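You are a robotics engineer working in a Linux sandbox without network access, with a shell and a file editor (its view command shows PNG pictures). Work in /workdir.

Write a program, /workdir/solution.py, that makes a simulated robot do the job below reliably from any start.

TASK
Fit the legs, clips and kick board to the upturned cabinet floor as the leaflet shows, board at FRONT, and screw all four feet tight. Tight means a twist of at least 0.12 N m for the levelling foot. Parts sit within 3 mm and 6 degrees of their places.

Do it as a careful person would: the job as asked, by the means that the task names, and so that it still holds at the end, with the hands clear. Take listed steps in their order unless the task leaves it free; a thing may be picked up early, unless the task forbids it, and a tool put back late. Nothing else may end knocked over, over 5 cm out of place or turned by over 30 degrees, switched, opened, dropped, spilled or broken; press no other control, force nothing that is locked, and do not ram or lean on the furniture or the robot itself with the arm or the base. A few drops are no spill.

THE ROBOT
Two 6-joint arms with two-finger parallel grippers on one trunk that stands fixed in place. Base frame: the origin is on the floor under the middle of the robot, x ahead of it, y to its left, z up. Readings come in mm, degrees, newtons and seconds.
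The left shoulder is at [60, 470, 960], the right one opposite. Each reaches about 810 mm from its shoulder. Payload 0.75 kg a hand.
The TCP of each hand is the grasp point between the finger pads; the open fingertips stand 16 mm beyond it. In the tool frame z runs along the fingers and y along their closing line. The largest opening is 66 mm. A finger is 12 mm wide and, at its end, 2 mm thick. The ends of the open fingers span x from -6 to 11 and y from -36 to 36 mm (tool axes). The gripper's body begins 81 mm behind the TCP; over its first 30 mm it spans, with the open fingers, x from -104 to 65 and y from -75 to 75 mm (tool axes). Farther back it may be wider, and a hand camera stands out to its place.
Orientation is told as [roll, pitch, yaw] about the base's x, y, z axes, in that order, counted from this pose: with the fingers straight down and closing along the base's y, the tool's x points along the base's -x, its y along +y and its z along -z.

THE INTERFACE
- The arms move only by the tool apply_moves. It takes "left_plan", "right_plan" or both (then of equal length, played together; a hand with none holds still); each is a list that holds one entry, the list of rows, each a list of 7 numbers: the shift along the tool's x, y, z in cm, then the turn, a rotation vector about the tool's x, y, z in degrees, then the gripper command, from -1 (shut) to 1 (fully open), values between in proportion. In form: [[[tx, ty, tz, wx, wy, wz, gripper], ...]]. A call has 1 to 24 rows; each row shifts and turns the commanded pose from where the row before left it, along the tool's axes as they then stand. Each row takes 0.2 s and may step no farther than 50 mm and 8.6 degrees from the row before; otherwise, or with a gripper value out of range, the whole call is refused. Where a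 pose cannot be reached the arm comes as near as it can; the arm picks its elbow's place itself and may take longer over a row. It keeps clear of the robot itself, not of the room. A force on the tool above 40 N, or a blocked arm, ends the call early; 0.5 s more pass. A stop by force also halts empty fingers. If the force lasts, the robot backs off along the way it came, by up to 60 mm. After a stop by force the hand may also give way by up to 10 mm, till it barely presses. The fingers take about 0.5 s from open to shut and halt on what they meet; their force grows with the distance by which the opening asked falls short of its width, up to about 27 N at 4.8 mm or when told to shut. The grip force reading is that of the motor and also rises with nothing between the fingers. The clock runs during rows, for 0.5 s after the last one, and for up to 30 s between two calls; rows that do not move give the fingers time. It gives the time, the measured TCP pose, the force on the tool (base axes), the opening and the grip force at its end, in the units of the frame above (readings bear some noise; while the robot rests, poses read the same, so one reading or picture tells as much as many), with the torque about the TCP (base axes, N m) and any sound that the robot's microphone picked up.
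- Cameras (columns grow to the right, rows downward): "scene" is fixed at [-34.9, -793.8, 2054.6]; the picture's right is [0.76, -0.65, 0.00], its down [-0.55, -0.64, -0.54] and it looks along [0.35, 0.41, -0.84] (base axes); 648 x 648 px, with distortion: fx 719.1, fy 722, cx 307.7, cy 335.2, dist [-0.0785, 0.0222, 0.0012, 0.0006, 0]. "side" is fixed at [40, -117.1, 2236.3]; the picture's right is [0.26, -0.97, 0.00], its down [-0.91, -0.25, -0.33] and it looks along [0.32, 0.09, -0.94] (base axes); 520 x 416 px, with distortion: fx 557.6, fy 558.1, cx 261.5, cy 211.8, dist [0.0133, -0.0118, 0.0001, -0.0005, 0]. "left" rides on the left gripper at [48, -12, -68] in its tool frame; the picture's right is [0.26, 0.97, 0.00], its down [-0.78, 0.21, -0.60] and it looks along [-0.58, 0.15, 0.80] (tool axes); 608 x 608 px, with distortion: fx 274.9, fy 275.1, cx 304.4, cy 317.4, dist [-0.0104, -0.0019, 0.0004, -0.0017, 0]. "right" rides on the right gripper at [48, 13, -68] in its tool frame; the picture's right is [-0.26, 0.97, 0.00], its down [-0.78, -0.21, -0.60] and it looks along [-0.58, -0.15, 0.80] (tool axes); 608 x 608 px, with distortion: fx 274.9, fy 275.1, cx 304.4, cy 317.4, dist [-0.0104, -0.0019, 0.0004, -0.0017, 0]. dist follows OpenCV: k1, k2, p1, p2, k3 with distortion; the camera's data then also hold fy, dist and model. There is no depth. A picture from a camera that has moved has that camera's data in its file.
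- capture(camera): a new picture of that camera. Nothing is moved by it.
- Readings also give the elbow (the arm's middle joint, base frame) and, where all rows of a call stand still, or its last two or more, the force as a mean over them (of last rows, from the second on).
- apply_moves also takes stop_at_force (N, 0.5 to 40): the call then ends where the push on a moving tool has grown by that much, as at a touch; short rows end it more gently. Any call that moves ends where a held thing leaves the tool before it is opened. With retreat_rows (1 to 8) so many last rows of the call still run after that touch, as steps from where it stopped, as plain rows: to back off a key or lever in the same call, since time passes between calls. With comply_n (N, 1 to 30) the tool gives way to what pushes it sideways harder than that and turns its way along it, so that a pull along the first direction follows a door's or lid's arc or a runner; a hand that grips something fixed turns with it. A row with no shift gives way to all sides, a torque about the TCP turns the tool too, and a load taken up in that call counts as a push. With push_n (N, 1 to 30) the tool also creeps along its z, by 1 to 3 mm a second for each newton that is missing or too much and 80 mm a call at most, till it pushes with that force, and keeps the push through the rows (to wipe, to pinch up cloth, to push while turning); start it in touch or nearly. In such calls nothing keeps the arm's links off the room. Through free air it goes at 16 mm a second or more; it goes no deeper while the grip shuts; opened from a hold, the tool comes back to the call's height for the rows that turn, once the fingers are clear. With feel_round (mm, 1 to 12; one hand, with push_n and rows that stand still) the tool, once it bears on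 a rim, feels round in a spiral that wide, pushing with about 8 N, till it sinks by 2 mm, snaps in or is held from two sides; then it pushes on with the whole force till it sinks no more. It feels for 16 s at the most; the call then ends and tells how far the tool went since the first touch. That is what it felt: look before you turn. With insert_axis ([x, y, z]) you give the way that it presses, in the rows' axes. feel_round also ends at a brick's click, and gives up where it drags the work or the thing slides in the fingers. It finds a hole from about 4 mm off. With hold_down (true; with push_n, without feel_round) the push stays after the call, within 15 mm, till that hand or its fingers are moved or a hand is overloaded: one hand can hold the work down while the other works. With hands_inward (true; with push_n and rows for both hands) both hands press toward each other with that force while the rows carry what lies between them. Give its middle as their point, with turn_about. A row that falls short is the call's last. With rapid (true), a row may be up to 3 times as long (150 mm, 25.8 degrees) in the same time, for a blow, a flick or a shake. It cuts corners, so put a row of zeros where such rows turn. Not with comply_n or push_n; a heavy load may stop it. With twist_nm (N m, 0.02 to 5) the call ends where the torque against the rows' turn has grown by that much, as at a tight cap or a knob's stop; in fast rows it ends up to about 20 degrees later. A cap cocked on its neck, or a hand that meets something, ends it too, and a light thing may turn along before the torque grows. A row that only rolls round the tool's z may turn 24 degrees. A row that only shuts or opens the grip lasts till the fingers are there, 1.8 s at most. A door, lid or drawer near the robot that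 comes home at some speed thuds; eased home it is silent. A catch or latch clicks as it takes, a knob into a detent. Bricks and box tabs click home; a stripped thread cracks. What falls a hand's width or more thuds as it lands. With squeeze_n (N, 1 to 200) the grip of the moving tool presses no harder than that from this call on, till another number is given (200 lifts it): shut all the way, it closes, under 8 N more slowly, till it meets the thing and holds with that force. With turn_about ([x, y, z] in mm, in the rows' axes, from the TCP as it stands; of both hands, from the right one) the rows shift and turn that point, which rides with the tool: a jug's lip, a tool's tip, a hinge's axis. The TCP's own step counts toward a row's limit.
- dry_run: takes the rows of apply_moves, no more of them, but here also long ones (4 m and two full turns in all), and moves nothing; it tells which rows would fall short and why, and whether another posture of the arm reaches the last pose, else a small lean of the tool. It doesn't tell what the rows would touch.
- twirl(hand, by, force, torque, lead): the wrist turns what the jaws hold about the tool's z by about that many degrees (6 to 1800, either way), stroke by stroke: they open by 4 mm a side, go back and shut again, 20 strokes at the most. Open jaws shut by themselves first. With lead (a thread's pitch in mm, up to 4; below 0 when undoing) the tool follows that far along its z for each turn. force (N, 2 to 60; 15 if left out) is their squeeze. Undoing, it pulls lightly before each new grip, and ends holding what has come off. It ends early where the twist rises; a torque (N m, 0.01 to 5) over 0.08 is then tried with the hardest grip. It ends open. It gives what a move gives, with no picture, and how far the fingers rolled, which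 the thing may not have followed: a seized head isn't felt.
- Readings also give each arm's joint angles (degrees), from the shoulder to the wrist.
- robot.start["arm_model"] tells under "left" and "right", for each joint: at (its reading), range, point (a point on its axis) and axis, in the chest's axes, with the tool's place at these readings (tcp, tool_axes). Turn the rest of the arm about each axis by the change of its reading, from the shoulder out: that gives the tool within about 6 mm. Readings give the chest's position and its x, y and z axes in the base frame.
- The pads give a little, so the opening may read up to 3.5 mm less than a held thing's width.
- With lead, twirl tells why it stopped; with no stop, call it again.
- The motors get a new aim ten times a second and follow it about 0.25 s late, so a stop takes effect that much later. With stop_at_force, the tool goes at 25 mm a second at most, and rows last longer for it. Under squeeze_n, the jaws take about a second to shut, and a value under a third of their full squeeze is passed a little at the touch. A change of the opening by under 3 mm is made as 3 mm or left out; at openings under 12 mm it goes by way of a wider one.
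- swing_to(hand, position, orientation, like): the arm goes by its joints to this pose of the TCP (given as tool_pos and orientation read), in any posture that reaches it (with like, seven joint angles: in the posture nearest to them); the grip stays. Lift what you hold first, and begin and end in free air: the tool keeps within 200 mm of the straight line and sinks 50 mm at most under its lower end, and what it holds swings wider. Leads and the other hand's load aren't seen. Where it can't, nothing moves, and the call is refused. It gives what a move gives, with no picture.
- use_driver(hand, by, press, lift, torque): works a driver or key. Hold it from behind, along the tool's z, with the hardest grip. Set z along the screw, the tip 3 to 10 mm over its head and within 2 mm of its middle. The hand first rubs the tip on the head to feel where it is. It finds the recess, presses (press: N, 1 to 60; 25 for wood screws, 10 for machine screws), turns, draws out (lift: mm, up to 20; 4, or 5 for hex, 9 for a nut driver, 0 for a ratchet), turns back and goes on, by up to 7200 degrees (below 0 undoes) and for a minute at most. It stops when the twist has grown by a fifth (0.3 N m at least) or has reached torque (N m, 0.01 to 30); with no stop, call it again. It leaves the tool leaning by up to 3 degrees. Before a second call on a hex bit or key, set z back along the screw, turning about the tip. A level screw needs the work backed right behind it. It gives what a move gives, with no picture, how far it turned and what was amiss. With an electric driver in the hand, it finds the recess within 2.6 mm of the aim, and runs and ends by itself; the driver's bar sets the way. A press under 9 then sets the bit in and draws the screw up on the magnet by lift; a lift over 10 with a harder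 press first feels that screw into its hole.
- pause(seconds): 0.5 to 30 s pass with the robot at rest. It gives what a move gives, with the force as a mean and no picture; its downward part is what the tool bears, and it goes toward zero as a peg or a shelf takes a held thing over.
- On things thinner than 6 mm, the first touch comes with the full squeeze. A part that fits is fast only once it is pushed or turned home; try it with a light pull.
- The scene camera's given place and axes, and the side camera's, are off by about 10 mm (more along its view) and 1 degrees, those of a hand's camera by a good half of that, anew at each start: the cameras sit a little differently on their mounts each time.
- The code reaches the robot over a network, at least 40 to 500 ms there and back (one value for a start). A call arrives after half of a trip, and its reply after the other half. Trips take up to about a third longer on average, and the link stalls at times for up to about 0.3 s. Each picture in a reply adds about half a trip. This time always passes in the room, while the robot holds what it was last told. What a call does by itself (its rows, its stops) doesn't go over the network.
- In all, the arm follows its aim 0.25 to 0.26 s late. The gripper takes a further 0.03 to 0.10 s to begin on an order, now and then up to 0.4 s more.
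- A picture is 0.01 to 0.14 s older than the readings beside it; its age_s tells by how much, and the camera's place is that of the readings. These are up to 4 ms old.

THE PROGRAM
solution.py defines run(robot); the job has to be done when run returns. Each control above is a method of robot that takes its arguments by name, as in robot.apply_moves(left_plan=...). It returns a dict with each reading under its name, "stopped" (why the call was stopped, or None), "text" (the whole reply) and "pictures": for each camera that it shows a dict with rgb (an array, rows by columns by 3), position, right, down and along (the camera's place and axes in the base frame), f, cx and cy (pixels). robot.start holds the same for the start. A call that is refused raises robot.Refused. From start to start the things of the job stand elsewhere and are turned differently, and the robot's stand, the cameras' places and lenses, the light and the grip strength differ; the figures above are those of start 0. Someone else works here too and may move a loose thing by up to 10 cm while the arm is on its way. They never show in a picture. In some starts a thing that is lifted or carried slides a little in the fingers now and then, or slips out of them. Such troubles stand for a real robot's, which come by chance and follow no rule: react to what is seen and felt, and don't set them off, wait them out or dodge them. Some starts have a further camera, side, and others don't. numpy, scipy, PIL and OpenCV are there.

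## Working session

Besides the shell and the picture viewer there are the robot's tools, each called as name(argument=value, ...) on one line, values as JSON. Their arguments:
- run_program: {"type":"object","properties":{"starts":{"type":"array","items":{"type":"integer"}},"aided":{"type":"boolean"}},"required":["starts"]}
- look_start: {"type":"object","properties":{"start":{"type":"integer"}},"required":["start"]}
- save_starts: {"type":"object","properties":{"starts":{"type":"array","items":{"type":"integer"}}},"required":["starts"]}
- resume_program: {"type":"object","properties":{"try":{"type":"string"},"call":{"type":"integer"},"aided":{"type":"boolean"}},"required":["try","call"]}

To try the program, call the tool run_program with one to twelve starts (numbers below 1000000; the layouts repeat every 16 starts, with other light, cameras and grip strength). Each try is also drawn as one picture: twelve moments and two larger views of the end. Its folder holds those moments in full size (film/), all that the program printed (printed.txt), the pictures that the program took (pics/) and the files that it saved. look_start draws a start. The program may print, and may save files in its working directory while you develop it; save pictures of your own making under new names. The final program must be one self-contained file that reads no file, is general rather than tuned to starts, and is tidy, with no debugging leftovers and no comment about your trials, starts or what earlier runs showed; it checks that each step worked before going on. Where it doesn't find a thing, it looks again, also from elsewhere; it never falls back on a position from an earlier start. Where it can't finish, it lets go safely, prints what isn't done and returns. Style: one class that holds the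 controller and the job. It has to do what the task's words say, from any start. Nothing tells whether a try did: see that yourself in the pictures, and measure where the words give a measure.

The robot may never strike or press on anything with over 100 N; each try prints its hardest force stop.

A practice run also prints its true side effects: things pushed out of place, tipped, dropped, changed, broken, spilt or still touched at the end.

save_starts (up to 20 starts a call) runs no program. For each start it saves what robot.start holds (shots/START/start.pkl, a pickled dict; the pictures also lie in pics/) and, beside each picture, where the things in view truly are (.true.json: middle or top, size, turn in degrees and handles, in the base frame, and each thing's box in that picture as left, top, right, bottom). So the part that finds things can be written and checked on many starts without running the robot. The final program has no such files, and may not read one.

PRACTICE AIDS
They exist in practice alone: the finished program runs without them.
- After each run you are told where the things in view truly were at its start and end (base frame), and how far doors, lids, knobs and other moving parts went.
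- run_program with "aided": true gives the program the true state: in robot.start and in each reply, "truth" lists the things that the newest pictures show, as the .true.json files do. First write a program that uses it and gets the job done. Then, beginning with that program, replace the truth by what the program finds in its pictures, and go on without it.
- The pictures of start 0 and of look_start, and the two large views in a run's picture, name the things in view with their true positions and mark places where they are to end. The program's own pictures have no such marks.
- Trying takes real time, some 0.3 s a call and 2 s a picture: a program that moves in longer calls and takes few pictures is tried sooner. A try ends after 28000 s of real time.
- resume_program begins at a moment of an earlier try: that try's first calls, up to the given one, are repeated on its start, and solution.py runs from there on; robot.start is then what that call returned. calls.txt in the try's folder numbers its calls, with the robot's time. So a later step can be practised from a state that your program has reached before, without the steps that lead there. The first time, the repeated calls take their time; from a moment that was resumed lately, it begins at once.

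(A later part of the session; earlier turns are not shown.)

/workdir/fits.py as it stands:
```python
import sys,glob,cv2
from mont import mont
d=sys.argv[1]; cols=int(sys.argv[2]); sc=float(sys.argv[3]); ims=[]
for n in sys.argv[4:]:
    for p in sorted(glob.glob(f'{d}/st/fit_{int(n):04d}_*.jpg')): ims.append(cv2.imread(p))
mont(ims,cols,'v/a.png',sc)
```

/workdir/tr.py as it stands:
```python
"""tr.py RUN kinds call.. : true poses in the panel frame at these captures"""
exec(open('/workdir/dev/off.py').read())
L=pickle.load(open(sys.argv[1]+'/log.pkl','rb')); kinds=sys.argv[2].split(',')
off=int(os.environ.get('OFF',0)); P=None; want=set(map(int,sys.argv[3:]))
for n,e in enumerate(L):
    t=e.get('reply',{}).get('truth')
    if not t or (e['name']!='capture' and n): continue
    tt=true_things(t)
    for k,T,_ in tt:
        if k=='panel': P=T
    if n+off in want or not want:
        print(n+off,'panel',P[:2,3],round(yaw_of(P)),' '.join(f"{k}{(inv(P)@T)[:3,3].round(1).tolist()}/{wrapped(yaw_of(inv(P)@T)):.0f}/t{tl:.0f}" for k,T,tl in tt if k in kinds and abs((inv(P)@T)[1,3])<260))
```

```bash
cd /workdir && cat src/10_geometry.py src/20_shapes.py
```

```text
"""Fits legs, clips, kick board and levelling feet to an upturned cabinet floor.

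The hand cameras match outlines of the parts to their pictures. One Kalman filter holds the
poses of all parts together with the errors of both arms, so every move is aimed by what was
last seen. Lengths are in mm and angles in degrees; a pose is a 4 x 4 matrix.
"""
from types import SimpleNamespace as Record

import cv2
import numpy as np
from scipy.spatial.transform import Rotation


# ---------------------------------------------------------------- poses

def pose(position=(0, 0, 0), axes=None):
    T = np.eye(4)
    T[:3, 3] = position
    if axes is not None:
        T[:3, :3] = axes
    return T


def inv(T):
    return pose(-T[:3, :3].T @ T[:3, 3], T[:3, :3].T)


def apply(T, points):
    return np.asarray(points, float) @ T[:3, :3].T + T[:3, 3]


def twist(v):
    """The pose for a shift and a rotation vector."""
    return pose(v[:3], Rotation.from_rotvec(v[3:], degrees=True).as_matrix())


def untwist(T):
    return np.r_[T[:3, 3], Rotation.from_matrix(T[:3, :3]).as_rotvec(degrees=True)]


def adjoint(T):
    """Carries a small twist from the frame with pose T over to the frame that T is given in."""
    R = T[:3, :3]
    return np.block([[R, np.radians(np.cross(T[:3, 3], R.T).T)], [0 * R, R]])


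def unit(v):
    return v / (np.linalg.norm(v, axis=-1, keepdims=True) + 1e-12)


def rot_y(angle):
    c, s = np.cos(np.radians(angle)), np.sin(np.radians(angle))
    return np.array([[c, 0, s], [0, 1, 0], [-s, 0, c]])


def rot_z(angle):
    c, s = np.cos(np.radians(angle)), np.sin(np.radians(angle))
    return np.array([[c, -s, 0], [s, c, 0], [0, 0, 1]])


def upright(position, yaw=0.0):
    return pose(position, rot_z(yaw))


def raised(T, height):
    return pose((0, 0, height)) @ T


def yaw_of(T):
    return np.degrees(np.arctan2(T[1, 0] - T[0, 1], T[0, 0] + T[1, 1]))


def lean_of(T):
    return np.degrees(np.arccos(np.clip(T[2, 2], -1, 1)))


def wrapped(angle, period=360.0):
    return (angle + period / 2) % period - period / 2


def between(A, B, share):
    step = untwist(inv(A) @ B)
    return A @ twist(step * share)


def facing(position, target):
    """A pose whose z points at the target."""
    z = unit(target - position)
    x = unit(np.cross((0.01, 1, 0), z))
    return pose(position, np.c_[x, np.cross(z, x), z])


FINGERS_DOWN = np.diag([-1.0, 1.0, -1.0])


def hand_pose(position, heading, tilt):
    """Fingers that point down, tilted forward toward the heading, and close on a level line."""
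    return pose(position, rot_z(heading) @ rot_y(-tilt) @ FINGERS_DOWN)


# ---------------------------------------------------------------- arm kinematics
# Joints: base, shoulder, elbow, forearm roll, wrist pitch, wrist roll.

UPPER_ARM, ELBOW_OFFSET, FOREARM, HAND = 305.85, 11.227, 300.0, 199.7
REACH = 597.0
JOINT_LOW = np.array([-120, -60, 0, -125, 6, -168])
JOINT_HIGH = np.array([120, 69.5, 165, 125, 120, 168])

# The joints are soft: degrees by which they sag and stick (in part for each metre of lever on
# which the hand's weight acts), and the N m that a degree of lead gives.
SAG = np.array([0, -2.9, -0.7, 0, -2.0, 0])
FRICTION = np.array([0.1, 0.35, 0.25, 0.14, 0.14, 0.14])
FRICTION_BY_LOAD = np.array([0, 1.85, 0, 0, 0, 0])
STIFFNESS = np.array([2.7, 2.7, 2.7, 1.0, 1.0, 1.0])


def links(shoulder, q):
    """The tool's pose, and a point and the axis of each joint."""
    upper = rot_z(q[0]) @ rot_y(q[1])
    fore = upper @ rot_y(q[2])
    rolled = fore @ rot_z(q[3])
    tool = rolled @ rot_y(q[4]) @ rot_z(q[5])
    elbow = shoulder + UPPER_ARM * (upper @ rot_y(ELBOW_OFFSET))[:, 2]
    wrist = elbow + FOREARM * fore[:, 2]
    points = np.array([shoulder, shoulder, elbow, wrist, wrist, wrist])
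    axes = np.array([(0, 0, 1), upper[:, 1], upper[:, 1], fore[:, 2], rolled[:, 1], tool[:, 2]])
    return pose(wrist + HAND * tool[:, 2], tool), points, axes


def forward(shoulder, q):
    return links(shoulder, q)[0]


def inverse(shoulder, T, limit=605.0):
    """Joint angles for tool poses; beyond the limit the wrist is drawn toward the shoulder."""
    x, y, z = (T[..., :3, 3] - HAND * T[..., :3, 2] - shoulder).T
    span = np.clip(np.sqrt(x * x + y * y + z * z), 50, limit)
    bend = np.arccos((span ** 2 - UPPER_ARM ** 2 - FOREARM ** 2) / (2 * UPPER_ARM * FOREARM))
    lean = (np.arctan2(np.hypot(x, y), z)
            - np.arctan2(FOREARM * np.sin(bend), UPPER_ARM + FOREARM * np.cos(bend)))
    base, offset = np.arctan2(y, x), np.radians(ELBOW_OFFSET)
    M = Rotation.from_euler('zy', -np.transpose([base, lean + bend])).as_matrix() @ T[..., :3, :3]
    return np.degrees([base, lean - offset, bend + offset, np.arctan2(M[..., 1, 2], M[..., 0, 2]),
                       np.arccos(M[..., 2, 2].clip(-1, 1)), np.arctan2(M[..., 2, 1], -M[..., 2, 0])]).T


def levers(shoulder, q, behind=0.0):
    """Torque on each joint (N m) of 1 N that pulls down at a point behind the TCP."""
    T, points, axes = links(shoulder, q)
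    at = T[:3, 3] - behind * T[:3, 2]
    return (np.cross(at - points, (0, 0, -1)) * axes).sum(1) / 1000


# ---------------------------------------------------------------- shapes of the parts

# Each material has a colour for its sides and one for its top, which catches more light.
COLOURS = dict(black=((35, 35, 37), (45, 45, 47)), rim=((35, 35, 37), (85, 85, 87)),
               panel=((90, 70, 42), (175, 140, 95)), table=((130, 155, 130), (130, 155, 130)),
               oak=((130, 88, 48), (130, 88, 48)), grey=((60, 62, 62), (125, 125, 130)),
               red=((90, 30, 25), (185, 70, 65)), steel=((70, 68, 62), (210, 210, 215)),
               blue=((50, 90, 170), (50, 90, 170)), other=((140, 140, 130), (140, 140, 130)),
               vague=((1, 1, 1), (1, 1, 1)))
MATERIALS = list(COLOURS)
VAGUE = MATERIALS.index('vague')
GLARE = dict(black=(0, 0, 0.42), rim=(0, 0, 0.42), red=(0, 0, 0.42), oak=(0.3, 0.2, 0.12))
FACES = np.log(np.reshape(list(COLOURS.values()), (-1, 3)))


def contrast(a, b):
    """Weights of red, green and blue that answer to a step from face a to face b."""
    step = FACES[b] - FACES[a]
    light, hue = step.mean(), step - step.mean()
    weights = np.zeros(3)
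    if abs(light) > 0.55:
        weights += np.sign(light) / 5
    if np.linalg.norm(hue) > 0.12 and a // 2 != b // 2:
        weights += unit(hue) * (1.0 if weights.any() else 1.5)
    return weights


CONTRAST = np.array([[contrast(a, b) for b in range(len(FACES))] for a in range(len(FACES))])


def box(material, x0, x1, y0, y1, z0, z1):
    return Record(form='box', material=MATERIALS.index(material), lit=z1,
                  low=np.array([x0, y0, z0], float), high=np.array([x1, y1, z1], float))


def cylinder(material, x, y, radius, z0, z1, bore=0.0, shaded=False):
    return Record(form='cylinder', material=MATERIALS.index(material), lit=z1 + shaded,
                  centre=np.array([x, y], float), radius=radius, z0=z0, z1=z1, bore=bore)


def decal(material, corners, z):
    return Record(form='decal', material=MATERIALS.index(material),
                  corners=np.array(corners, float), z=z, lit=z)


# The panel's x points away from FRONT and its y to the left; z counts from the table.
TABLE_Z = 750.0
PANEL_TOP, SOCKET_FLOOR, SOCKET_TOP, CLIP_SEAT = 18.0, 22.0, 38.0, 42.0
SOCKETS = {('front', 'left'): (-58.0, 105.0), ('front', 'right'): (-58.0, -105.0),
           ('rear', 'left'): (88.0, 105.0), ('rear', 'right'): (88.0, -105.0)}
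FOOT_HEIGHT, BOARD_HEIGHT, REST_HEIGHT = 36.0, 92.0, 8.0
FOOT_START, FOOT_END, PITCH = 92.0, 82.5, 3.0
EYE, PIN = 36.0, 17.75

SHAPES = {
    'table': [box('table', -2000, 2000, -2000, 2000, -40, 0)],
    'panel': [box('panel', -130, 130, -145, 145, 0, PANEL_TOP),
              decal('blue', [(-100, 0), (-78.3, -19.7), (-78.3, 19.7)], PANEL_TOP + 0.1)]
    + [solid for x, y in SOCKETS.values() for solid in (
        cylinder('black', x, y, 30.8, PANEL_TOP, 21.6),
        box('rim', x - 18, x + 18, y - 18, y + 18, 21.6, SOCKET_TOP),
        decal('vague', np.add((x, y), [(-14, -14), (14, -14), (14, 14), (-14, 14)]), SOCKET_TOP + 0.1))],
    'leg': [box('black', -11.8, 11.8, -11.8, 11.8, 0.6, 16), cylinder('black', 0, 0, 21.9, 16, 20),
            cylinder('black', 0, 0, 15.85, 20, 59.7), cylinder('black', 0, 0, 12.75, 59.7, 85.6)],
    'clip': [cylinder('red', 0, 0, 20.2, 0, 14, 16.8), cylinder('red', -EYE, 0, 7.6, 0, 14, 3.8),
             box('red', -29.5, -18, -6, 6, 0, 14)],
    'foot': [cylinder('grey', 0, 0, 18.7, 0, 28), cylinder('grey', 0, 0, 25.85, 28, 34.5, shaded=True),
             cylinder('grey', 0, 0, 24.1, 34.5, FOOT_HEIGHT)],
    'board': [box('oak', -7.75, 7.75, -145, 145, 0, BOARD_HEIGHT)]
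    + [solid for y in (-105, 105) for solid in (
        box('steel', 7.75, 9.25, y - 11.3, y + 11.3, 45.6, 64.2),
        box('steel', 7.75, 21.45, y - 8, y + 8, 38.7, 46.4),
        cylinder('steel', PIN, y, 2.7, 28.3, 38.7))],
    'rest': [box('panel', -32, 32, -75, 75, 0, REST_HEIGHT)]
    + [box('panel', x - 4.15, x + 4.15, y - 13, y + 13, REST_HEIGHT, 25.4)
       for x in (-13.55, 13.55) for y in (-58, 58)],
    'leaflet': [box('other', 0, 100, -165, 270, 0, 300)],
}
LEAFLET = pose((147, 0, 0), rot_y(20))


def hit(solid, origin, rays):
    """How far along each ray it meets the solid."""
    with np.errstate(divide='ignore', invalid='ignore'):
        if solid.form == 'decal':
            t = (solid.z - origin[2]) / rays[:, 2]
            p = origin[:2] + t[:, None] * rays[:, :2]
            inside = t > 0
            for a, b in zip(solid.corners, np.roll(solid.corners, -1, 0)):
                inside &= (b[0] - a[0]) * (p[:, 1] - a[1]) > (b[1] - a[1]) * (p[:, 0] - a[0])
            return np.where(inside, t, np.inf)
        if solid.form == 'box':
            a, b = (solid.low - origin) / rays, (solid.high - origin) / rays
            enter, leave = np.minimum(a, b).max(1), np.maximum(a, b).min(1)
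        else:
            offset = origin[:2] - solid.centre
            square, middle = (rays[:, :2] ** 2).sum(1), -rays[:, :2] @ offset

            def crossings(radius):
                half = np.sqrt(middle ** 2 - square * (offset @ offset - radius ** 2))
                return (middle - half) / square, (middle + half) / square

            a, b = (solid.z0 - origin[2]) / rays[:, 2], (solid.z1 - origin[2]) / rays[:, 2]
            near, far = crossings(solid.radius)
            enter, leave = np.maximum(near, np.minimum(a, b)), np.minimum(far, np.maximum(a, b))
            if solid.bore:
                near, far = crossings(solid.bore)
                enter = np.where((near < enter) & (enter < far), far, enter)
        return np.where((enter < leave) & (enter > 0), enter, np.inf)


def edges(solid, eye):
    """Points along the solid's edges and outline as seen from the eye, with their directions."""
    lines, points, directions = [], [], []
    if solid.form == 'box':
        for k in range(3):
            for first in (solid.low, solid.high):
                for second in (solid.low, solid.high):
                    a = solid.low.copy()
                    a[(k + 1) % 3], a[(k + 2) % 3] = first[(k + 1) % 3], second[(k + 2) % 3]
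                    lines.append((a, a + np.eye(3)[k] * (solid.high - solid.low)))
    elif solid.form == 'decal':
        corners = np.c_[solid.corners, np.full(len(solid.corners), solid.z)]
        lines = list(zip(corners, np.roll(corners, -1, 0)))
    else:
        to_eye = eye[:2] - solid.centre
        bearing = np.arctan2(to_eye[1], to_eye[0])
        for radius in filter(None, (solid.radius, solid.bore)):
            a = bearing + np.linspace(0, 2 * np.pi, int(10 + 2 * radius), endpoint=False)
            for z in (solid.z0, solid.z1):
                points.append(np.c_[solid.centre + radius * np.c_[np.cos(a), np.sin(a)], z + 0 * a])
                directions.append(np.c_[-np.sin(a), np.cos(a), 0 * a])
        half = np.arccos(min(1.0, solid.radius / (np.linalg.norm(to_eye) + 1e-9)))
        for a in (bearing + half, bearing - half):
            x, y = solid.centre + solid.radius * np.array([np.cos(a), np.sin(a)])
            lines.append((np.array([x, y, solid.z0]), np.array([x, y, solid.z1])))
    for a, b in lines:
        length = np.linalg.norm(b - a)
        n = int(np.clip(length / 2, 1, 24 + length / 7))
        points.append(a + (b - a) * ((np.arange(n) + 0.5) / n)[:, None])
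        directions.append(np.tile((b - a) / length, (n, 1)))
    return np.vstack(points), np.vstack(directions)


def distance(solid, points):
    """Signed distance of points from a box or a cylinder."""
    if solid.form == 'box':
        out = np.maximum(solid.low - points, points - solid.high)
    else:
        out = np.c_[np.linalg.norm(points[:, :2] - solid.centre, axis=1) - solid.radius,
                    np.maximum(solid.z0 - points[:, 2], points[:, 2] - solid.z1)]
    return np.linalg.norm(np.maximum(out, 0), axis=1) + np.minimum(out.max(1), 0)


HULLS = {kind: np.vstack([edges(s, np.array([999.0, 0, 0]))[0][::5] for s in shape])
         for kind, shape in SHAPES.items()}
BOUNDS = {kind: box('other', *np.c_[hull.min(0), hull.max(0)].ravel()) for kind, hull in HULLS.items()}


def gaps(kind, T, points, far=40.0):
    """How far points are from a thing at pose T; farther ones count as that far."""
    local, out = apply(inv(T), points), np.full(len(points), far)
    near = ((local > BOUNDS[kind].low - far) & (local < BOUNDS[kind].high + far)).all(1)
    if near.any():
        out[near] = np.min([distance(s, local[near]) for s in SHAPES[kind] if s.form != 'decal'], 0)
    return np.minimum(out, far)


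# A finger seen from its tip: the corners there, and how its far inner edge and its near outer
# edge run back toward the palm (for the finger at +y, less half the opening).
TIP_FAR, TIP_NEAR = np.array([-0.5, 0, 16]), np.array([9.2, 2.1, 16])
EDGE_FAR, EDGE_NEAR = np.array([-0.359, 0.098, -1]), np.array([0.203, 0.426, -1])
FULL_OPENING = 66.0


def finger_edges(opening):
    """Points on the outline of both fingers, their directions and the way into the finger."""
    runs = ((TIP_FAR, EDGE_FAR, 45, 30, (3, 1, -2)), (TIP_NEAR, EDGE_NEAR, 28, 30, (-3, 0, -1)),
            (TIP_FAR, np.array([1.0, 0, 0]), 8.2, 8, (0, 0.3, -3)))
    rows = [np.array([start + (0, opening / 2, 0) + t * way, unit(way), inward]) * (1, side, 1)
            for side in (1, -1) for start, way, length, n, inward in runs
            for t in np.linspace(1.5, length, n)]
    return np.transpose(rows, (1, 0, 2))


def block(xs, ys, zs):
    return np.array(np.meshgrid(xs, ys, zs), float).reshape(3, -1).T


# The rest of the hand: the fingers' rail, a housing on one side, the camera on the other, the wrist.
BODY = np.vstack([block((-31, 0, 33), np.linspace(-76, 76, 11), (-73, -98)),
                  block((-104, -80, -56), (-25, 0, 25), (-95, -135)),
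                  block((42, 56, 70), (-26, -9, 9, 26), (-62, -78, -95)),
                  block((-36, 0, 36), (-36, -12, 12, 36), (-115, -140, -165, -190, -215, -240))])


def hand_points(opening):
    """Points on the hand's surface, but for the very tips of the fingers, in the tool's frame."""
    z = np.array([10, 3, -6, -16, -26, -36, -46, -56, -68])
    far, near, thick = (np.interp(-z, (-16, 46, 56, 68), values) for values in (
        (-1, -27, -26, -23), (10, 31, 29, 23), (3, 31, 31, 31)))
    return np.vstack([BODY] + [np.c_[x, side * (opening / 2 + y), z] for side in (1, -1)
                               for x in (far, (far + near) / 2, near) for y in (0 * z, thick / 2, thick)])


def grips(holds, turns, tilts):
    """Tool poses on a part, by their turn; a hold is a point of the part, one of the pads, a cost,
    and the least tilt at which the camera sees the end of the part that is to go in."""
    return Record(poses=np.array([[hand_pose(point, turn, tilt) @ pose(-np.array(pad))
                                   for point, pad, _, _ in holds for tilt in tilts] for turn in turns]),
                  extra=np.array([cost for _, _, cost, _ in holds for _ in tilts]),
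                  blind=np.array([tilt < least for _, _, _, least in holds for tilt in tilts]))


# Of each part: its weight (N), the least and greatest width that the grip reads, the opening with which the
# fingers go round it, the tilt of the hand that suits it, how high above its grip the hand looks
# at it, the turn after which it looks the same, the turns in which it may be set aside, the
# heights above its seat at which it may catch on the way in, the push that seats it, how far
# above the seat it may be let go, and its grips.
ALL_ROUND = range(0, 360, 10)
PARTS = {
    'leg': Record(weight=0.4, widths=(21, 34), opening=50, tilt=40, hover=70, period=90, yaws=(0, 30, 60),
                  catches=[(16, 0)], wiggle=7, push=6, slack=3, limits=(3, 3, 6), grips=grips(
        [((0, 0, 47), (3, 0, 0), 0, 35), ((0, 0, 76), (4, 0, 6), 4, 45)], ALL_ROUND, range(20, 61, 5))),
    'clip': Record(weight=0.1, widths=(35, 43), opening=58, tilt=15, hover=40, period=360, yaws=(-60, -30, 0, 30, 60),
                   catches=[(66, 0), (40, 0)], wiggle=0, push=3, slack=3, limits=(2.8, 2.5, 4.5), grips=grips(
        [((0, 0, 10), (4.5, 0, 10), 0, 0)], np.add.outer((0, 180), range(-50, 51, 10)).ravel(), range(0, 46, 5))),
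    'board': Record(weight=2.0, widths=(12, 19), opening=44, tilt=10, hover=50, period=360, yaws=range(-105, 16, 15),
                    catches=[(38, 4), (10, 0)], wiggle=0.6, push=4, slack=3, limits=(2.3, 2.5, 4), grips=grips(
        [((0, 0, 78), (3, 0, 0), 0, -90)], (90, 270), range(-10, 41, 5))),
    'foot': Record(weight=0.4, widths=(45, 54), opening=66, tilt=20, hover=40, period=10, yaws=(0,),
                   catches=[(16, 0)], wiggle=0, push=1, slack=10, limits=(4, 6, 9), grips=grips(
        [((0, 0, 31), (3.5, 0, 5), 0, 0), ((0, 0, 32), (4.5, 0, 11), 1.5, 0)], ALL_ROUND, range(0, 61, 5))),
}


def seat(kind, socket):
    """A part's pose on the panel when it has been put in its place."""
    if kind == 'board':
        return pose((SOCKETS['front', 'left'][0] - EYE - PIN, 0, PANEL_TOP))
    return pose((*SOCKETS[socket], dict(leg=SOCKET_FLOOR, clip=CLIP_SEAT, foot=FOOT_START)[kind]))


CORNERS = [('rear', 'left'), ('rear', 'right'), ('front', 'left'), ('front', 'right')]
ORDER = ([('leg', corner) for corner in CORNERS] + [('clip', corner) for corner in CORNERS[:1:-1]]
         + [('board', ('front',))] + [('foot', corner) for corner in CORNERS])
```

```bash
cd /workdir && cat src/30_pictures.py src/32_seeds.py src/35_routes.py
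```

```text
# ---------------------------------------------------------------- pictures

def read_picture(picture):
    u, _, vt = np.linalg.svd(np.array([picture['right'], picture['down'], picture['along']]).T)
    rgb = np.asarray(picture['rgb'], np.float32)
    return Record(image=cv2.GaussianBlur(rgb, (0, 0), 0.7), slopes={},
                  focal=np.array([picture['f'], picture.get('fy', picture['f'])]),
                  centre=np.array([picture['cx'], picture['cy']]),
                  dist=np.array(picture.get('dist', np.zeros(5)), float),
                  told=pose(picture['position'], u @ vt), hidden=np.zeros(rgb.shape[:2], np.uint8))


def project(view, points):
    """Pixels of points that are given in the camera's frame."""
    depth = np.maximum(points[..., 2], 1e-3)
    x, y = np.clip(points[..., 0] / depth, -3, 3), np.clip(points[..., 1] / depth, -3, 3)
    k1, k2, p1, p2, k3 = view.dist
    r = np.minimum(x * x + y * y, 3)
    gain = 1 + r * (k1 + r * (k2 + r * k3))
    return np.stack([x * gain + 2 * p1 * x * y + p2 * (r + 2 * x * x),
                     y * gain + 2 * p2 * x * y + p1 * (r + 2 * y * y)], -1) * view.focal + view.centre


def rays_of(view, pixels):
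    rays = np.concatenate([(pixels - view.centre) / view.focal, np.ones_like(pixels[..., :1])], -1)
    for _ in range(3):
        rays[..., :2] += (pixels - project(view, rays)) / view.focal
    return rays


def sample(image, pixels):
    flat = pixels.reshape(-1, 2).astype(np.float32)
    grid = np.resize(flat, (len(flat) // 1024 + 1, 1024, 2))
    out = cv2.remap(image, grid, None, cv2.INTER_LINEAR, borderMode=cv2.BORDER_REPLICATE)
    return out.reshape(-1, *image.shape[2:])[:len(flat)].reshape(pixels.shape[:-1] + image.shape[2:])


def in_sight(view, pixels, margin=3):
    rows, columns = view.hidden.shape
    u, v = np.round(pixels[..., 0]).astype(int), np.round(pixels[..., 1]).astype(int)
    return ((u >= margin) & (u < columns - margin) & (v >= margin) & (v < rows - margin)
            & (view.hidden[np.clip(v, 0, rows - 1), np.clip(u, 0, columns - 1)] == 0))


def hide_fingers(view, mount, opening):
    for side in (1, -1):
        far, near, far_back, near_back = project(view, apply(inv(mount), (np.array(
            [TIP_FAR, TIP_NEAR, TIP_FAR + 30 * EDGE_FAR, TIP_NEAR + 30 * EDGE_NEAR + (1.5, 1, 0)])
            + (0, opening / 2, 0)) * (1, side, 1)))
        wedge = [far, near, near + 2000 * unit(near_back - near), far + 2000 * unit(far_back - far)]
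        cv2.fillPoly(view.hidden, [np.round(wedge).astype(np.int32)], 1)
    view.hidden = cv2.dilate(view.hidden, np.ones((9, 9), np.uint8))


def cast(scene, rays):
    """Depth, face and index of what each ray meets; a scene lists (kind, pose in the camera).

    A glossy face that is seen at a flat angle may mirror the light, so its colour is vague.
    """
    depth = np.full(len(rays), np.inf)
    face, index = np.full(len(rays), 2 * MATERIALS.index('other')), np.full(len(rays), -1)
    for i, (kind, T) in enumerate(scene):
        origin, turned = inv(T)[:3, 3], rays @ T[:3, :3]
        for solid in SHAPES[kind]:
            t = hit(solid, origin, turned)
            nearer = t < depth
            points = origin + t[nearer, None] * turned[nearer]
            on_top = points[:, 2] > solid.lit - 1e-4
            normal = (np.minimum(points - solid.low, solid.high - points) < 1e-4 if solid.form == 'box'
                      else on_top[:, None] & (False, False, True))
            glare = (normal & (np.abs(unit(turned[nearer])) < GLARE.get(MATERIALS[solid.material], 0))).any(1)
            depth[nearer], index[nearer] = t[nearer], i
            face[nearer] = np.where(glare, 2 * VAGUE, 2 * solid.material + on_top)
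    return depth, face, index


def normals_of(view, T, points, directions):
    pixels = project(view, apply(T, points))
    along = unit(project(view, apply(T, points + 0.1 * directions)) - pixels)
    return pixels, np.c_[-along[:, 1], along[:, 0]]


def contour(view, scene, i):
    """The visible edges of the scene's i-th thing at which the colour changes."""
    kind, T = scene[i]
    parts = [edges(solid, inv(T)[:3, 3]) for solid in SHAPES[kind]]
    points, directions = (np.vstack(column) for column in zip(*parts))
    own = np.concatenate([np.full(len(p), s.material) for (p, _), s in zip(parts, SHAPES[kind])])
    pixels, normals = normals_of(view, T, points, directions)
    depth = apply(T, points)[:, 2]
    keep = (depth > 15) & in_sight(view, pixels)
    points, pixels, normals, depth, own = (a[keep] for a in (points, pixels, normals, depth, own))
    beside = np.vstack([pixels + step * normals for step in (-0.05, 0.05, -2, 2)])
    reach, face, index = (a.reshape(4, -1) for a in cast(scene, rays_of(view, beside)))
    mine = (index[:2] == i) & (face[:2] // 2 == own) & (np.abs(reach[:2] - depth) < 3)
    weights = CONTRAST[face[2], face[3]]
    keep = (mine.any(0) & (reach[:2].min(0) > depth - 3) & (face // 2 != VAGUE).all(0)
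            & ((weights * CONTRAST[face[0], face[1]]).sum(1) > 0.05)
            & ((face[:2] // 2 == face[2:] // 2) & (index[:2] == index[2:])).all(0))
    return Record(points=points[keep], normals=normals[keep], weights=weights[keep])


def seek(view, pixels, normals, weights, reach):
    """Offset of the best fitting edge along each normal, and its strength (0 where none is).

    Hue changes more softly than lightness does. Where the hue is right, a shadow may have
    turned the step in lightness round.
    """
    steps = np.arange(-reach - 3.5, reach + 3.51, 0.5)
    line = pixels[:, None] + steps[:, None] * normals[:, None]
    along = (normals[:, ::-1] * (1, -1))[:, None]
    colour = sum(sample(view.image, line + k * along) for k in (-1.2, 0, 1.2)) / 3
    level, gain = np.log(colour + 10), weights.mean(1, keepdims=True)
    light = (level[:, 9:-3] - level[:, 3:-9]).sum(2)
    hue = np.einsum('nsk,nk->ns', level[:, 12:] - level[:, :-12], weights - gain)
    expected = np.maximum(gain * light + hue, np.minimum(np.abs(light) / 5, 3 * hue)).clip(0)
    sharpness = 3 + np.linalg.norm(colour[:, 7:-5] - colour[:, 5:-7], axis=2)
    score, steps = np.sqrt(expected) * sharpness * in_sight(view, line[:, 6:-6], 1), steps[6:-6]
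    n, k = np.arange(len(pixels)), 1 + np.argmax((score * np.exp(-0.5 * (steps / reach) ** 2))[:, 1:-1], 1)
    before, peak, after = (score[n, k + j] for j in (-1, 0, 1))
    shift = np.clip(0.5 * (before - after) / np.minimum(before - 2 * peak + after, -1e-6), -1, 1)
    return steps[k] + 0.5 * shift, np.where(peak > 0.9 * np.maximum(before, after), expected[n, k], 0)


def edge_support(view, points, normals, weights, blur):
    """For each of many placings of a contour's points: how well the picture's edges match it."""
    if blur not in view.slopes:
        smooth = np.log(cv2.GaussianBlur(view.image, (0, 0), blur) + 10)
        view.slopes[blur] = [cv2.Sobel(smooth, cv2.CV_32F, *d) * (blur / 8) for d in ((1, 0), (0, 1))]
    pixels = project(view, points)
    gx, gy = ((sample(g, pixels) * weights).sum(-1) for g in view.slopes[blur])
    across = gx * normals[:, 0] + gy * normals[:, 1]
    match = across * np.abs(across) / (gx * gx + gy * gy + 0.035 ** 2)
    return (match * in_sight(view, pixels)).mean(-1)


def thinned(outline, count):
    pick = np.linspace(0, len(outline.points) - 1, min(count, len(outline.points))).astype(int)
    return outline.points[pick], outline.normals[pick], outline.weights[pick]


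def align(view, T, outline, spread, blurs=(4, 4, 3, 3, 2, 2, 1.5, 1.5)):
    """Random search for the twist after pose T, of about that covariance, that fits the picture."""
    points, normals, weights = thinned(outline, 160)
    rng = np.random.default_rng(0)
    mean = best = np.zeros(6)
    for blur in blurs:
        tries = np.vstack([best, rng.multivariate_normal(mean, spread, 400, check_valid='ignore')])
        turns = Rotation.from_rotvec(tries[:, 3:], degrees=True).as_matrix()
        moved = apply(T, points @ turns.transpose(0, 2, 1) + tries[:, None, :3])
        support = edge_support(view, moved, normals, weights, blur)
        elite = tries[np.argsort(-support)[:20]]
        best, mean, spread = elite[0], elite.mean(0), 0.2 * spread + 0.8 * np.cov(elite.T)
    return best, support.max()


def edge_rows(view, T, outline, reach):
    """Misses (pixels) of a contour at pose T, their weights, and their change with each point."""
    points = apply(T, outline.points)
    pixels = project(view, points)
    offset, strength = seek(view, pixels, outline.normals, outline.weights, reach)
    slope = np.stack([((project(view, points + 0.01 * e) - pixels) * outline.normals).sum(1) / 0.01
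                      for e in np.eye(3)], 1)
    weight = np.minimum(strength / 0.15, 1) / (1 + (offset / (0.3 * reach)) ** 2)
    fits = (strength > 0.05) & (np.abs(offset) < np.clip(0.45 * view.focal[0] / points[:, 2], 1.3, 2))
    return Record(miss=-offset, weight=weight, points=points, slope=slope, fits=fits)


def twist_rows(rows, frame):
    """Change of the misses with a twist of a frame (its pose in the camera) that carries them."""
    slope = rows.slope @ frame[:3, :3]
    return np.c_[slope, np.radians(np.cross(apply(inv(frame), rows.points), slope))]


def calibrate_mount(views, shut, told_mount):
    """The hand camera's true pose on the tool, and how well it fits the fingers in the views.

    The first view differs from the one with shut fingers only where fingers are or were.
    """
    points, directions, inward = finger_edges(views[0].opening)
    pixels, normals = normals_of(views[0], inv(told_mount), points, directions)
    into = project(views[0], apply(inv(told_mount), points + 0.1 * inward)) - pixels
    normals *= -np.sign((into * normals).sum(1))[:, None]
    outline = Record(points=points, normals=normals, weights=np.full(points.shape, 1 / 3))
    ratio = np.log(views[0].image + 10) - np.log(shut.image + 10)
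    changed = np.minimum(np.linalg.norm(ratio - np.median(ratio[:150], (0, 1)), axis=2), 0.4)
    shifts = np.mgrid[-15:15.1:0.8, -15:15.1:0.8, -28:28.1:1.6].reshape(3, -1).T
    pixels = project(views[0], apply(inv(told_mount), points[::3]) - shifts[:, None])
    score = sum(-np.sign(k) * sample(changed, pixels + k * normals[::3]).mean(1) for k in (-6, -2, 2, 6))
    error = np.r_[shifts[np.argmax(score)], 0, 0, 0]
    prior = 1 / np.array([5, 5, 10, 0.3, 0.3, 0.3]) ** 2
    for reach in (5, 4, 3, 3, 2, 2):
        found = [edge_rows(view, inv(told_mount @ twist(error)), outline, reach) for view in views]
        J = -np.vstack([twist_rows(rows, np.eye(4)) for rows in found])
        weight = np.concatenate([rows.weight for rows in found]) / len(views)
        miss = np.concatenate([rows.miss for rows in found])
        error -= np.linalg.solve(J.T @ (J * weight[:, None]) + np.diag(prior),
                                 J.T @ (weight * miss) + prior * error)
    return told_mount @ twist(error), np.mean([rows.fits for rows in found])


# ---------------------------------------------------------------- where to try a part in a picture

# How a material's lightness, greenness and redness differ from the table's, and by how much they vary.
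TONES = dict(table=((0, 0, 0), (0.5, 0.045, 0.2)), black=((-1.0, -0.1, 0), (0.7, 0.14, 0.35)),
             grey=((-0.25, -0.12, -0.07), (0.55, 0.07, 0.22)), panel=((0, -0.05, 0.48), (0.6, 0.12, 0.27)),
             oak=((-0.25, -0.1, 0.6), (0.8, 0.16, 0.42)), red=((-0.3, -0.38, 0.8), (0.9, 0.24, 0.55)),
             blue=((-0.3, -0.2, -0.8), (0.9, 0.25, 0.5)))
UNSEEN, CELL = np.float32(0.3), 3.0
GRID = np.moveaxis(np.mgrid[200:900:CELL, -700:700:CELL], 0, -1)


def ring(radius, heights, count=12, centre=(0, 0)):
    a = np.linspace(0, 2 * np.pi, count, endpoint=False)
    return np.vstack([np.c_[centre + radius * np.c_[np.cos(a), np.sin(a)], z + 0 * a] for z in heights])


# Of each kind: the turns to try, and groups of its points that should look like a material
# (weight above zero) or should not.
PROBES = {
    'panel': (range(0, 360, 4), [
        ('panel', 0.4, block((-118, -15, 40, 120), (-135, -55, 55, 135), [18])),
        ('black', 0.4, np.vstack([ring(20, [22], 6, socket) for socket in SOCKETS.values()])),
        ('blue', 0.2, ring(3, [18], 3, (-86, 0))),
        ('panel', -0.3, np.vstack([block([-160], (-100, 0, 100), [18]), block((-90, 0, 90), (-165, 165), [18])]))]),
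    'board': (range(0, 180, 2), [
        ('oak', 0.5, block((-4, 4), np.linspace(-100, 100, 5), (40, 70, 100))),
        ('oak', 0.4, block((-4, 4), (-141, -132, 132, 141), (40, 100))),
        ('panel', 0.25, block((-26, 26), (-70, -55, 55, 70), [8])),
        ('oak', -0.3, block((-14, 14), np.linspace(-138, 138, 7), [100])),
        ('oak', -0.4, block([0], (-160, -151, 151, 160), (40, 100))),
        ('panel', -0.25, block((-26, 26), (-95, -82, 82, 95), [8]))]),
    'leg': ([0], [('black', 1.0, np.vstack([ring(18, [18]), ring(12, (35, 55)), ring(9, [78], 8)])),
                  ('black', -0.5, np.vstack([ring(28, [18]), ring(22, [55]), ring(19, [86])]))]),
    'foot': ([0], [('grey', 1.0, np.vstack([ring(21, [33]), ring(10, [33], 6), ring(14, [14], 6)])),
                   ('grey', -0.5, ring(33, [33], 16))]),
    'clip': ([0], [('red', 1.0, ring(18.5, (5, 12), 16)),
                   ('red', -0.5, np.vstack([ring(28, [7]), ring(5, [7], 6)]))]),
}


# The turns about its own axis among which a part's edges decide.
SPINS = dict(board=(0, 180), leg=range(0, 90, 5), clip=range(0, 360, 8))


def on_grid(view, camera, image, z, unseen):
    """The image as it lies on a level plane."""
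    points = apply(inv(camera), np.dstack([GRID, z + 0 * GRID[..., 0]]))
    pixels = project(view, points)
    return np.where((points[..., 2] > 20) & in_sight(view, pixels), sample(image, pixels), unseen)


def likenesses(view, camera):
    """For each material, how much each pixel looks like it; the table is the greenest wide patch."""
    red, green, blue = np.moveaxis(np.log(view.image + 10), -1, 0)
    tone = np.dstack([(red + green + blue) / 3, green - (red + blue) / 2, red - blue])
    patch = np.stack([on_grid(view, camera, tone[..., k].copy(), TABLE_Z, np.nan)[40:160:3, 110:360:3].ravel()
                      for k in range(3)], 1)
    patch = patch[(np.abs(patch[:, 2]) < 0.3) & (patch[:, 1] > 0.02)]
    table = np.median(patch[patch[:, 1] >= np.median(patch[:, 1])], 0) if len(patch) else (4.87, 0.11, 0)
    return {material: (1 / (1 + (((tone - table - middle) / spread) ** 2).sum(2) ** 3)).astype(np.float32)
            for material, (middle, spread) in TONES.items()}


def covered(view, scene):
    """The pixels at which the scene's things stand."""
    rows, columns = view.hidden.shape
    pixels = np.moveaxis(np.mgrid[2:rows:4, 2:columns:4][::-1], 0, -1).astype(float)
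    index = cast(scene, rays_of(view, pixels.reshape(-1, 2)))[2].reshape(pixels.shape[:2])
    return cv2.resize((index >= 0).astype(np.uint8), (columns, rows), interpolation=cv2.INTER_NEAREST) > 0


def seeds(view, camera, likeness, kind, floor):
    """The upright poses at which the colours look most like such a thing; floor holds the grid's heights."""
    yaws, groups = PROBES[kind]
    layers = {(material, z): on_grid(view, camera, likeness[material], floor + z, UNSEEN)
              for material, _, points in groups for z in np.unique(points[:, 2])}
    best, turn = np.zeros(floor.shape, np.float32), np.zeros(floor.shape)
    for yaw in yaws:
        score = sum(np.float32(weight / len(points)) * sum(
            np.roll(layers[material, z], (-round(x / CELL), -round(y / CELL)), (0, 1))
            for x, y, z in points @ rot_z(yaw).T) for material, weight, points in groups)
        best, turn = np.maximum(best, score), np.where(score > best, yaw, turn)
    peaks = np.argwhere((best == cv2.dilate(best, np.ones((15, 15)))) & (best > 0.42))
    return [upright((*GRID[i, j], floor[i, j]), turn[i, j])
            for i, j in sorted(peaks, key=lambda peak: -best[tuple(peak)])]


# ---------------------------------------------------------------- routes

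DETOUR = 5.0


def crowding(room):
    return ((9 / room.clip(0.5)) ** 2 - (9 / 40) ** 2).sum(0)


def cheapest_route(costs):
    """From the cost of each hold at each place (start, goal, others): the least cost of up to
    three carries, the hold of the first one, and the places at which the thing is set down."""
    to_go, routes, options = costs[1], [[]] * costs.shape[1], []
    for _ in range(3):
        hold = np.argmin(costs[0] + to_go)
        options.append((costs[0, hold] + to_go[hold], hold, routes[hold]))
        onward = np.argmin(costs + to_go, 1)
        total = costs + (costs + to_go).min(1)[:, None] + DETOUR
        total[:2] = np.inf
        to_go, routes = total.min(0), [[k] + routes[onward[k]] for k in np.argmin(total, 0)]
    return min(options, key=lambda option: option[0])
```

```bash
cd /workdir && cat seg.sh why.sh offs.sh; W=190 ./seg.sh 016_start21 0 45 | head -90
```

```text
#!/bin/bash
# seg.sh RUNDIR from to [exclude regex]
awk -F'[][]' -v a=$2 -v b=$3 '$2>=a && $2<=b' $1/debug.txt | grep -vE "${4:-settle|seed|again}" | cut -c1-${W:-160}
#!/bin/bash
# why.sh RUNDIR... : setbacks, searches and stops
for d in "$@"; do echo "== $d $(tail -1 $d/printed.txt | cut -c1-100)"; grep -E 'SETBACK|!!|Traceback|Error|search' $d/debug.txt | cut -c1-140 | awk '{k=$0; sub(/^\[[0-9]+\] /,"",k); if(k==p){n++} else {if(n) print "   ...x" n+1; n=0; print}; p=k} END{if(n) print "   ...x" n+1}'; done
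#!/bin/bash
for d in "$@"; do echo "== $d"; grep -E "offset" $d/debug.txt | sed 's/   offset//' | cut -c1-100; doneawk: fatal: cannot open file `016_start21/debug.txt' for reading: No such file or directory
```

```bash
cd /workdir && W=200 ./seg.sh runs/016_start21 0 40 'settle|again' | head -120
```

```text
[14] mount left [ 1.2   4.04 11.77 -0.25  0.49 -0.41] 0.91
[14]     seed panel [545.  38.] 0.94 593
[14]     seed clip [476. 374.] 0.85 193
[14]   look 5 left 1.7s pa0:0.94/593 cl1:0.85/193
[14]     seed board [554. 263.] 0.75 79
[14]   look 10 left 1.8s pa0:0.97/285 cl1:0.78/186 bo2:0.75/79 re3:0.79/142
[14]     seed leg [584. 149.] 0.12 59
[14]     seed leg [620. -40.] 0.26 31
[14]   look 12 left 1.8s pa0:0.94/322 cl1:0.74/46 bo2:1.00/90 re3:0.68/109
[14]     seed leg [578. 128.] 0.24 80
[14]   look 14 left 1.1s pa0:0.96/617 cl1:0.70/54 bo2:0.88/270 re3:0.78/195
[26] mount right [ 1.32 -6.2   6.35  0.13  0.17 -0.14] 0.73
[26]     seed leg [ 470. -265.] 1.0 86
[26]     seed leg [ 398. -259.] 1.0 71
[26]     seed leg [ 467. -169.] 1.0 77
[26]     seed leg [ 383. -172.] 1.0 57
[26]     seed leg [602. -82.] 0.16 77
[26]     seed foot [ 596. -187.] 0.67 104
[26]     seed foot [ 674. -172.] 0.88 117
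[26]     seed foot [ 542. -256.] 0.73 81
[26]   look 17 right 3.0s pa0:0.80/509 le4:1.00/86 le5:1.00/71 le6:1.00/77 le7:1.00/57 fo8:0.88/117 fo9:0.73/81
[26]     seed foot [ 617. -259.] 0.63 106
[26]   look 22 right 2.3s pa0:0.90/200 le4:1.00/71 le5:1.00/39 le6:0.98/93 le7:0.94/47 fo8:0.88/58 fo9:0.69/95
[26]     seed foot [ 614. -253.] 0.72 104
[26]     seed foot [ 596. -181.] 0.65 107
[26]     seed foot [ 539. -331.] 0.07 113
[26]   look 24 right 1.3s pa0:0.97/270 fo8:0.69/114 fo9:0.69/108 fo10:0.72/104
[26]     seed foot [ 596. -181.] 0.71 114
[26]   look 26 right 2.9s pa0:0.99/662 bo2:1.00/28 re3:0.97/29 le4:1.00/120 le5:0.97/64 le6:1.00/102 le7:0.99/87 fo8:0.87/119 fo9:0.85/117 fo10:0.88/75 fo11:0.71/114
[26] CHECKPOINT surveyed call 26 time 47.9
[26] search ['clip']
[28]   look 28 right 3.1s pa0:0.97/575 le4:1.00/95 le5:1.00/106 le6:1.00/100 le7:1.00/77 fo8:0.88/111 fo10:0.84/69 fo11:0.65/111
[28] search ['clip']
[30]   look 30 right 2.3s pa0:0.98/673 bo2:1.00/55 re3:0.86/43 le4:1.00/119 le5:0.99/74 le6:1.00/100 le7:1.00/87 fo8:0.87/112 fo9:0.78/119 fo10:0.83/96 fo11:0.72/113
[30] search ['clip']
[32]   look 32 right 2.7s pa0:0.80/465 le4:1.00/86 le5:1.00/70 le6:1.00/75 le7:1.00/57 fo8:0.77/113 fo9:0.61/82 fo10:0.96/48 fo11:0.70/101
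[32] search ['clip']
[34]   look 34 right 1.7s pa0:0.92/304 le4:1.00/79 le5:1.00/69 le6:1.00/91 le7:1.00/69 fo8:0.74/106 fo9:0.75/87 fo10:0.76/110 fo11:0.71/106
[34] plan rear left leg [ 384.8  -169.46  750.  ] left 1.57 tilt 45.0 z 49.12 None
[37]   look 37 left 1.8s le4:0.78/72 le5:0.95/91 le6:0.95/85 le7:1.00/58 fo8:0.78/107 fo9:0.99/89 fo11:0.82/72
[37]    approach [ 0.04  0.18  0.   -0.01 -0.   -0.04] 29.34
```

```bash
cd /workdir && ./why.sh runs/016_start21; grep -n "seed clip" runs/016_start21/debug.txt | head -20; python3 tr.py runs/016_start21 clip,panel 0 | head; python3 fits.py runs/016_start21 2 0.75 5 10 12 14
```

```text
== runs/016_start21 calls 766 time 1932.6 undone [] failures 3
[26] search ['clip']
   ...x36
[413] !! stopped: stopped in row 3 (left hand): the torque grew by the amount asked; the commanded pose is now the measured one
   ...x4
[451] SETBACK a foot is not where it was
[453] search ['foot']
[457] SETBACK a foot is not where it was
[459] search ['foot']
[463] SETBACK a foot is not where it was
[465] search ['foot']
[569] !! stopped: stopped in row 17 (right hand): the torque grew by the amount asked; the commanded pose is now the measured one
[575] !! stopped: stopped in row 7 (right hand): the torque grew by the amount asked; the commanded pose is now the measured one
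[652] !! stopped: stopped in row 9 (left hand): the torque grew by the amount asked; the commanded pose is now the measured one
[662] !! stopped: stopped in row 8 (left hand): the torque grew by the amount asked; the commanded pose is now the measured one
[667] !! stopped: stopped in row 10 (left hand): the torque grew by the amount asked; the commanded pose is now the measured one
[750] !! stopped: stopped in row 10 (right hand): the torque grew by the amount asked; the commanded pose is now the measured one
[756] !! stopped: stopped in row 4 (right hand): the torque grew by the amount asked; the commanded pose is now the measured one
3:[14]     seed clip [476. 374.] 0.85 193
246:[205]     seed clip [623. 380.] 0.79 193
0 panel [540.  33.] 5 panel[0.0, 0.0, 0.0]/0/t0
```

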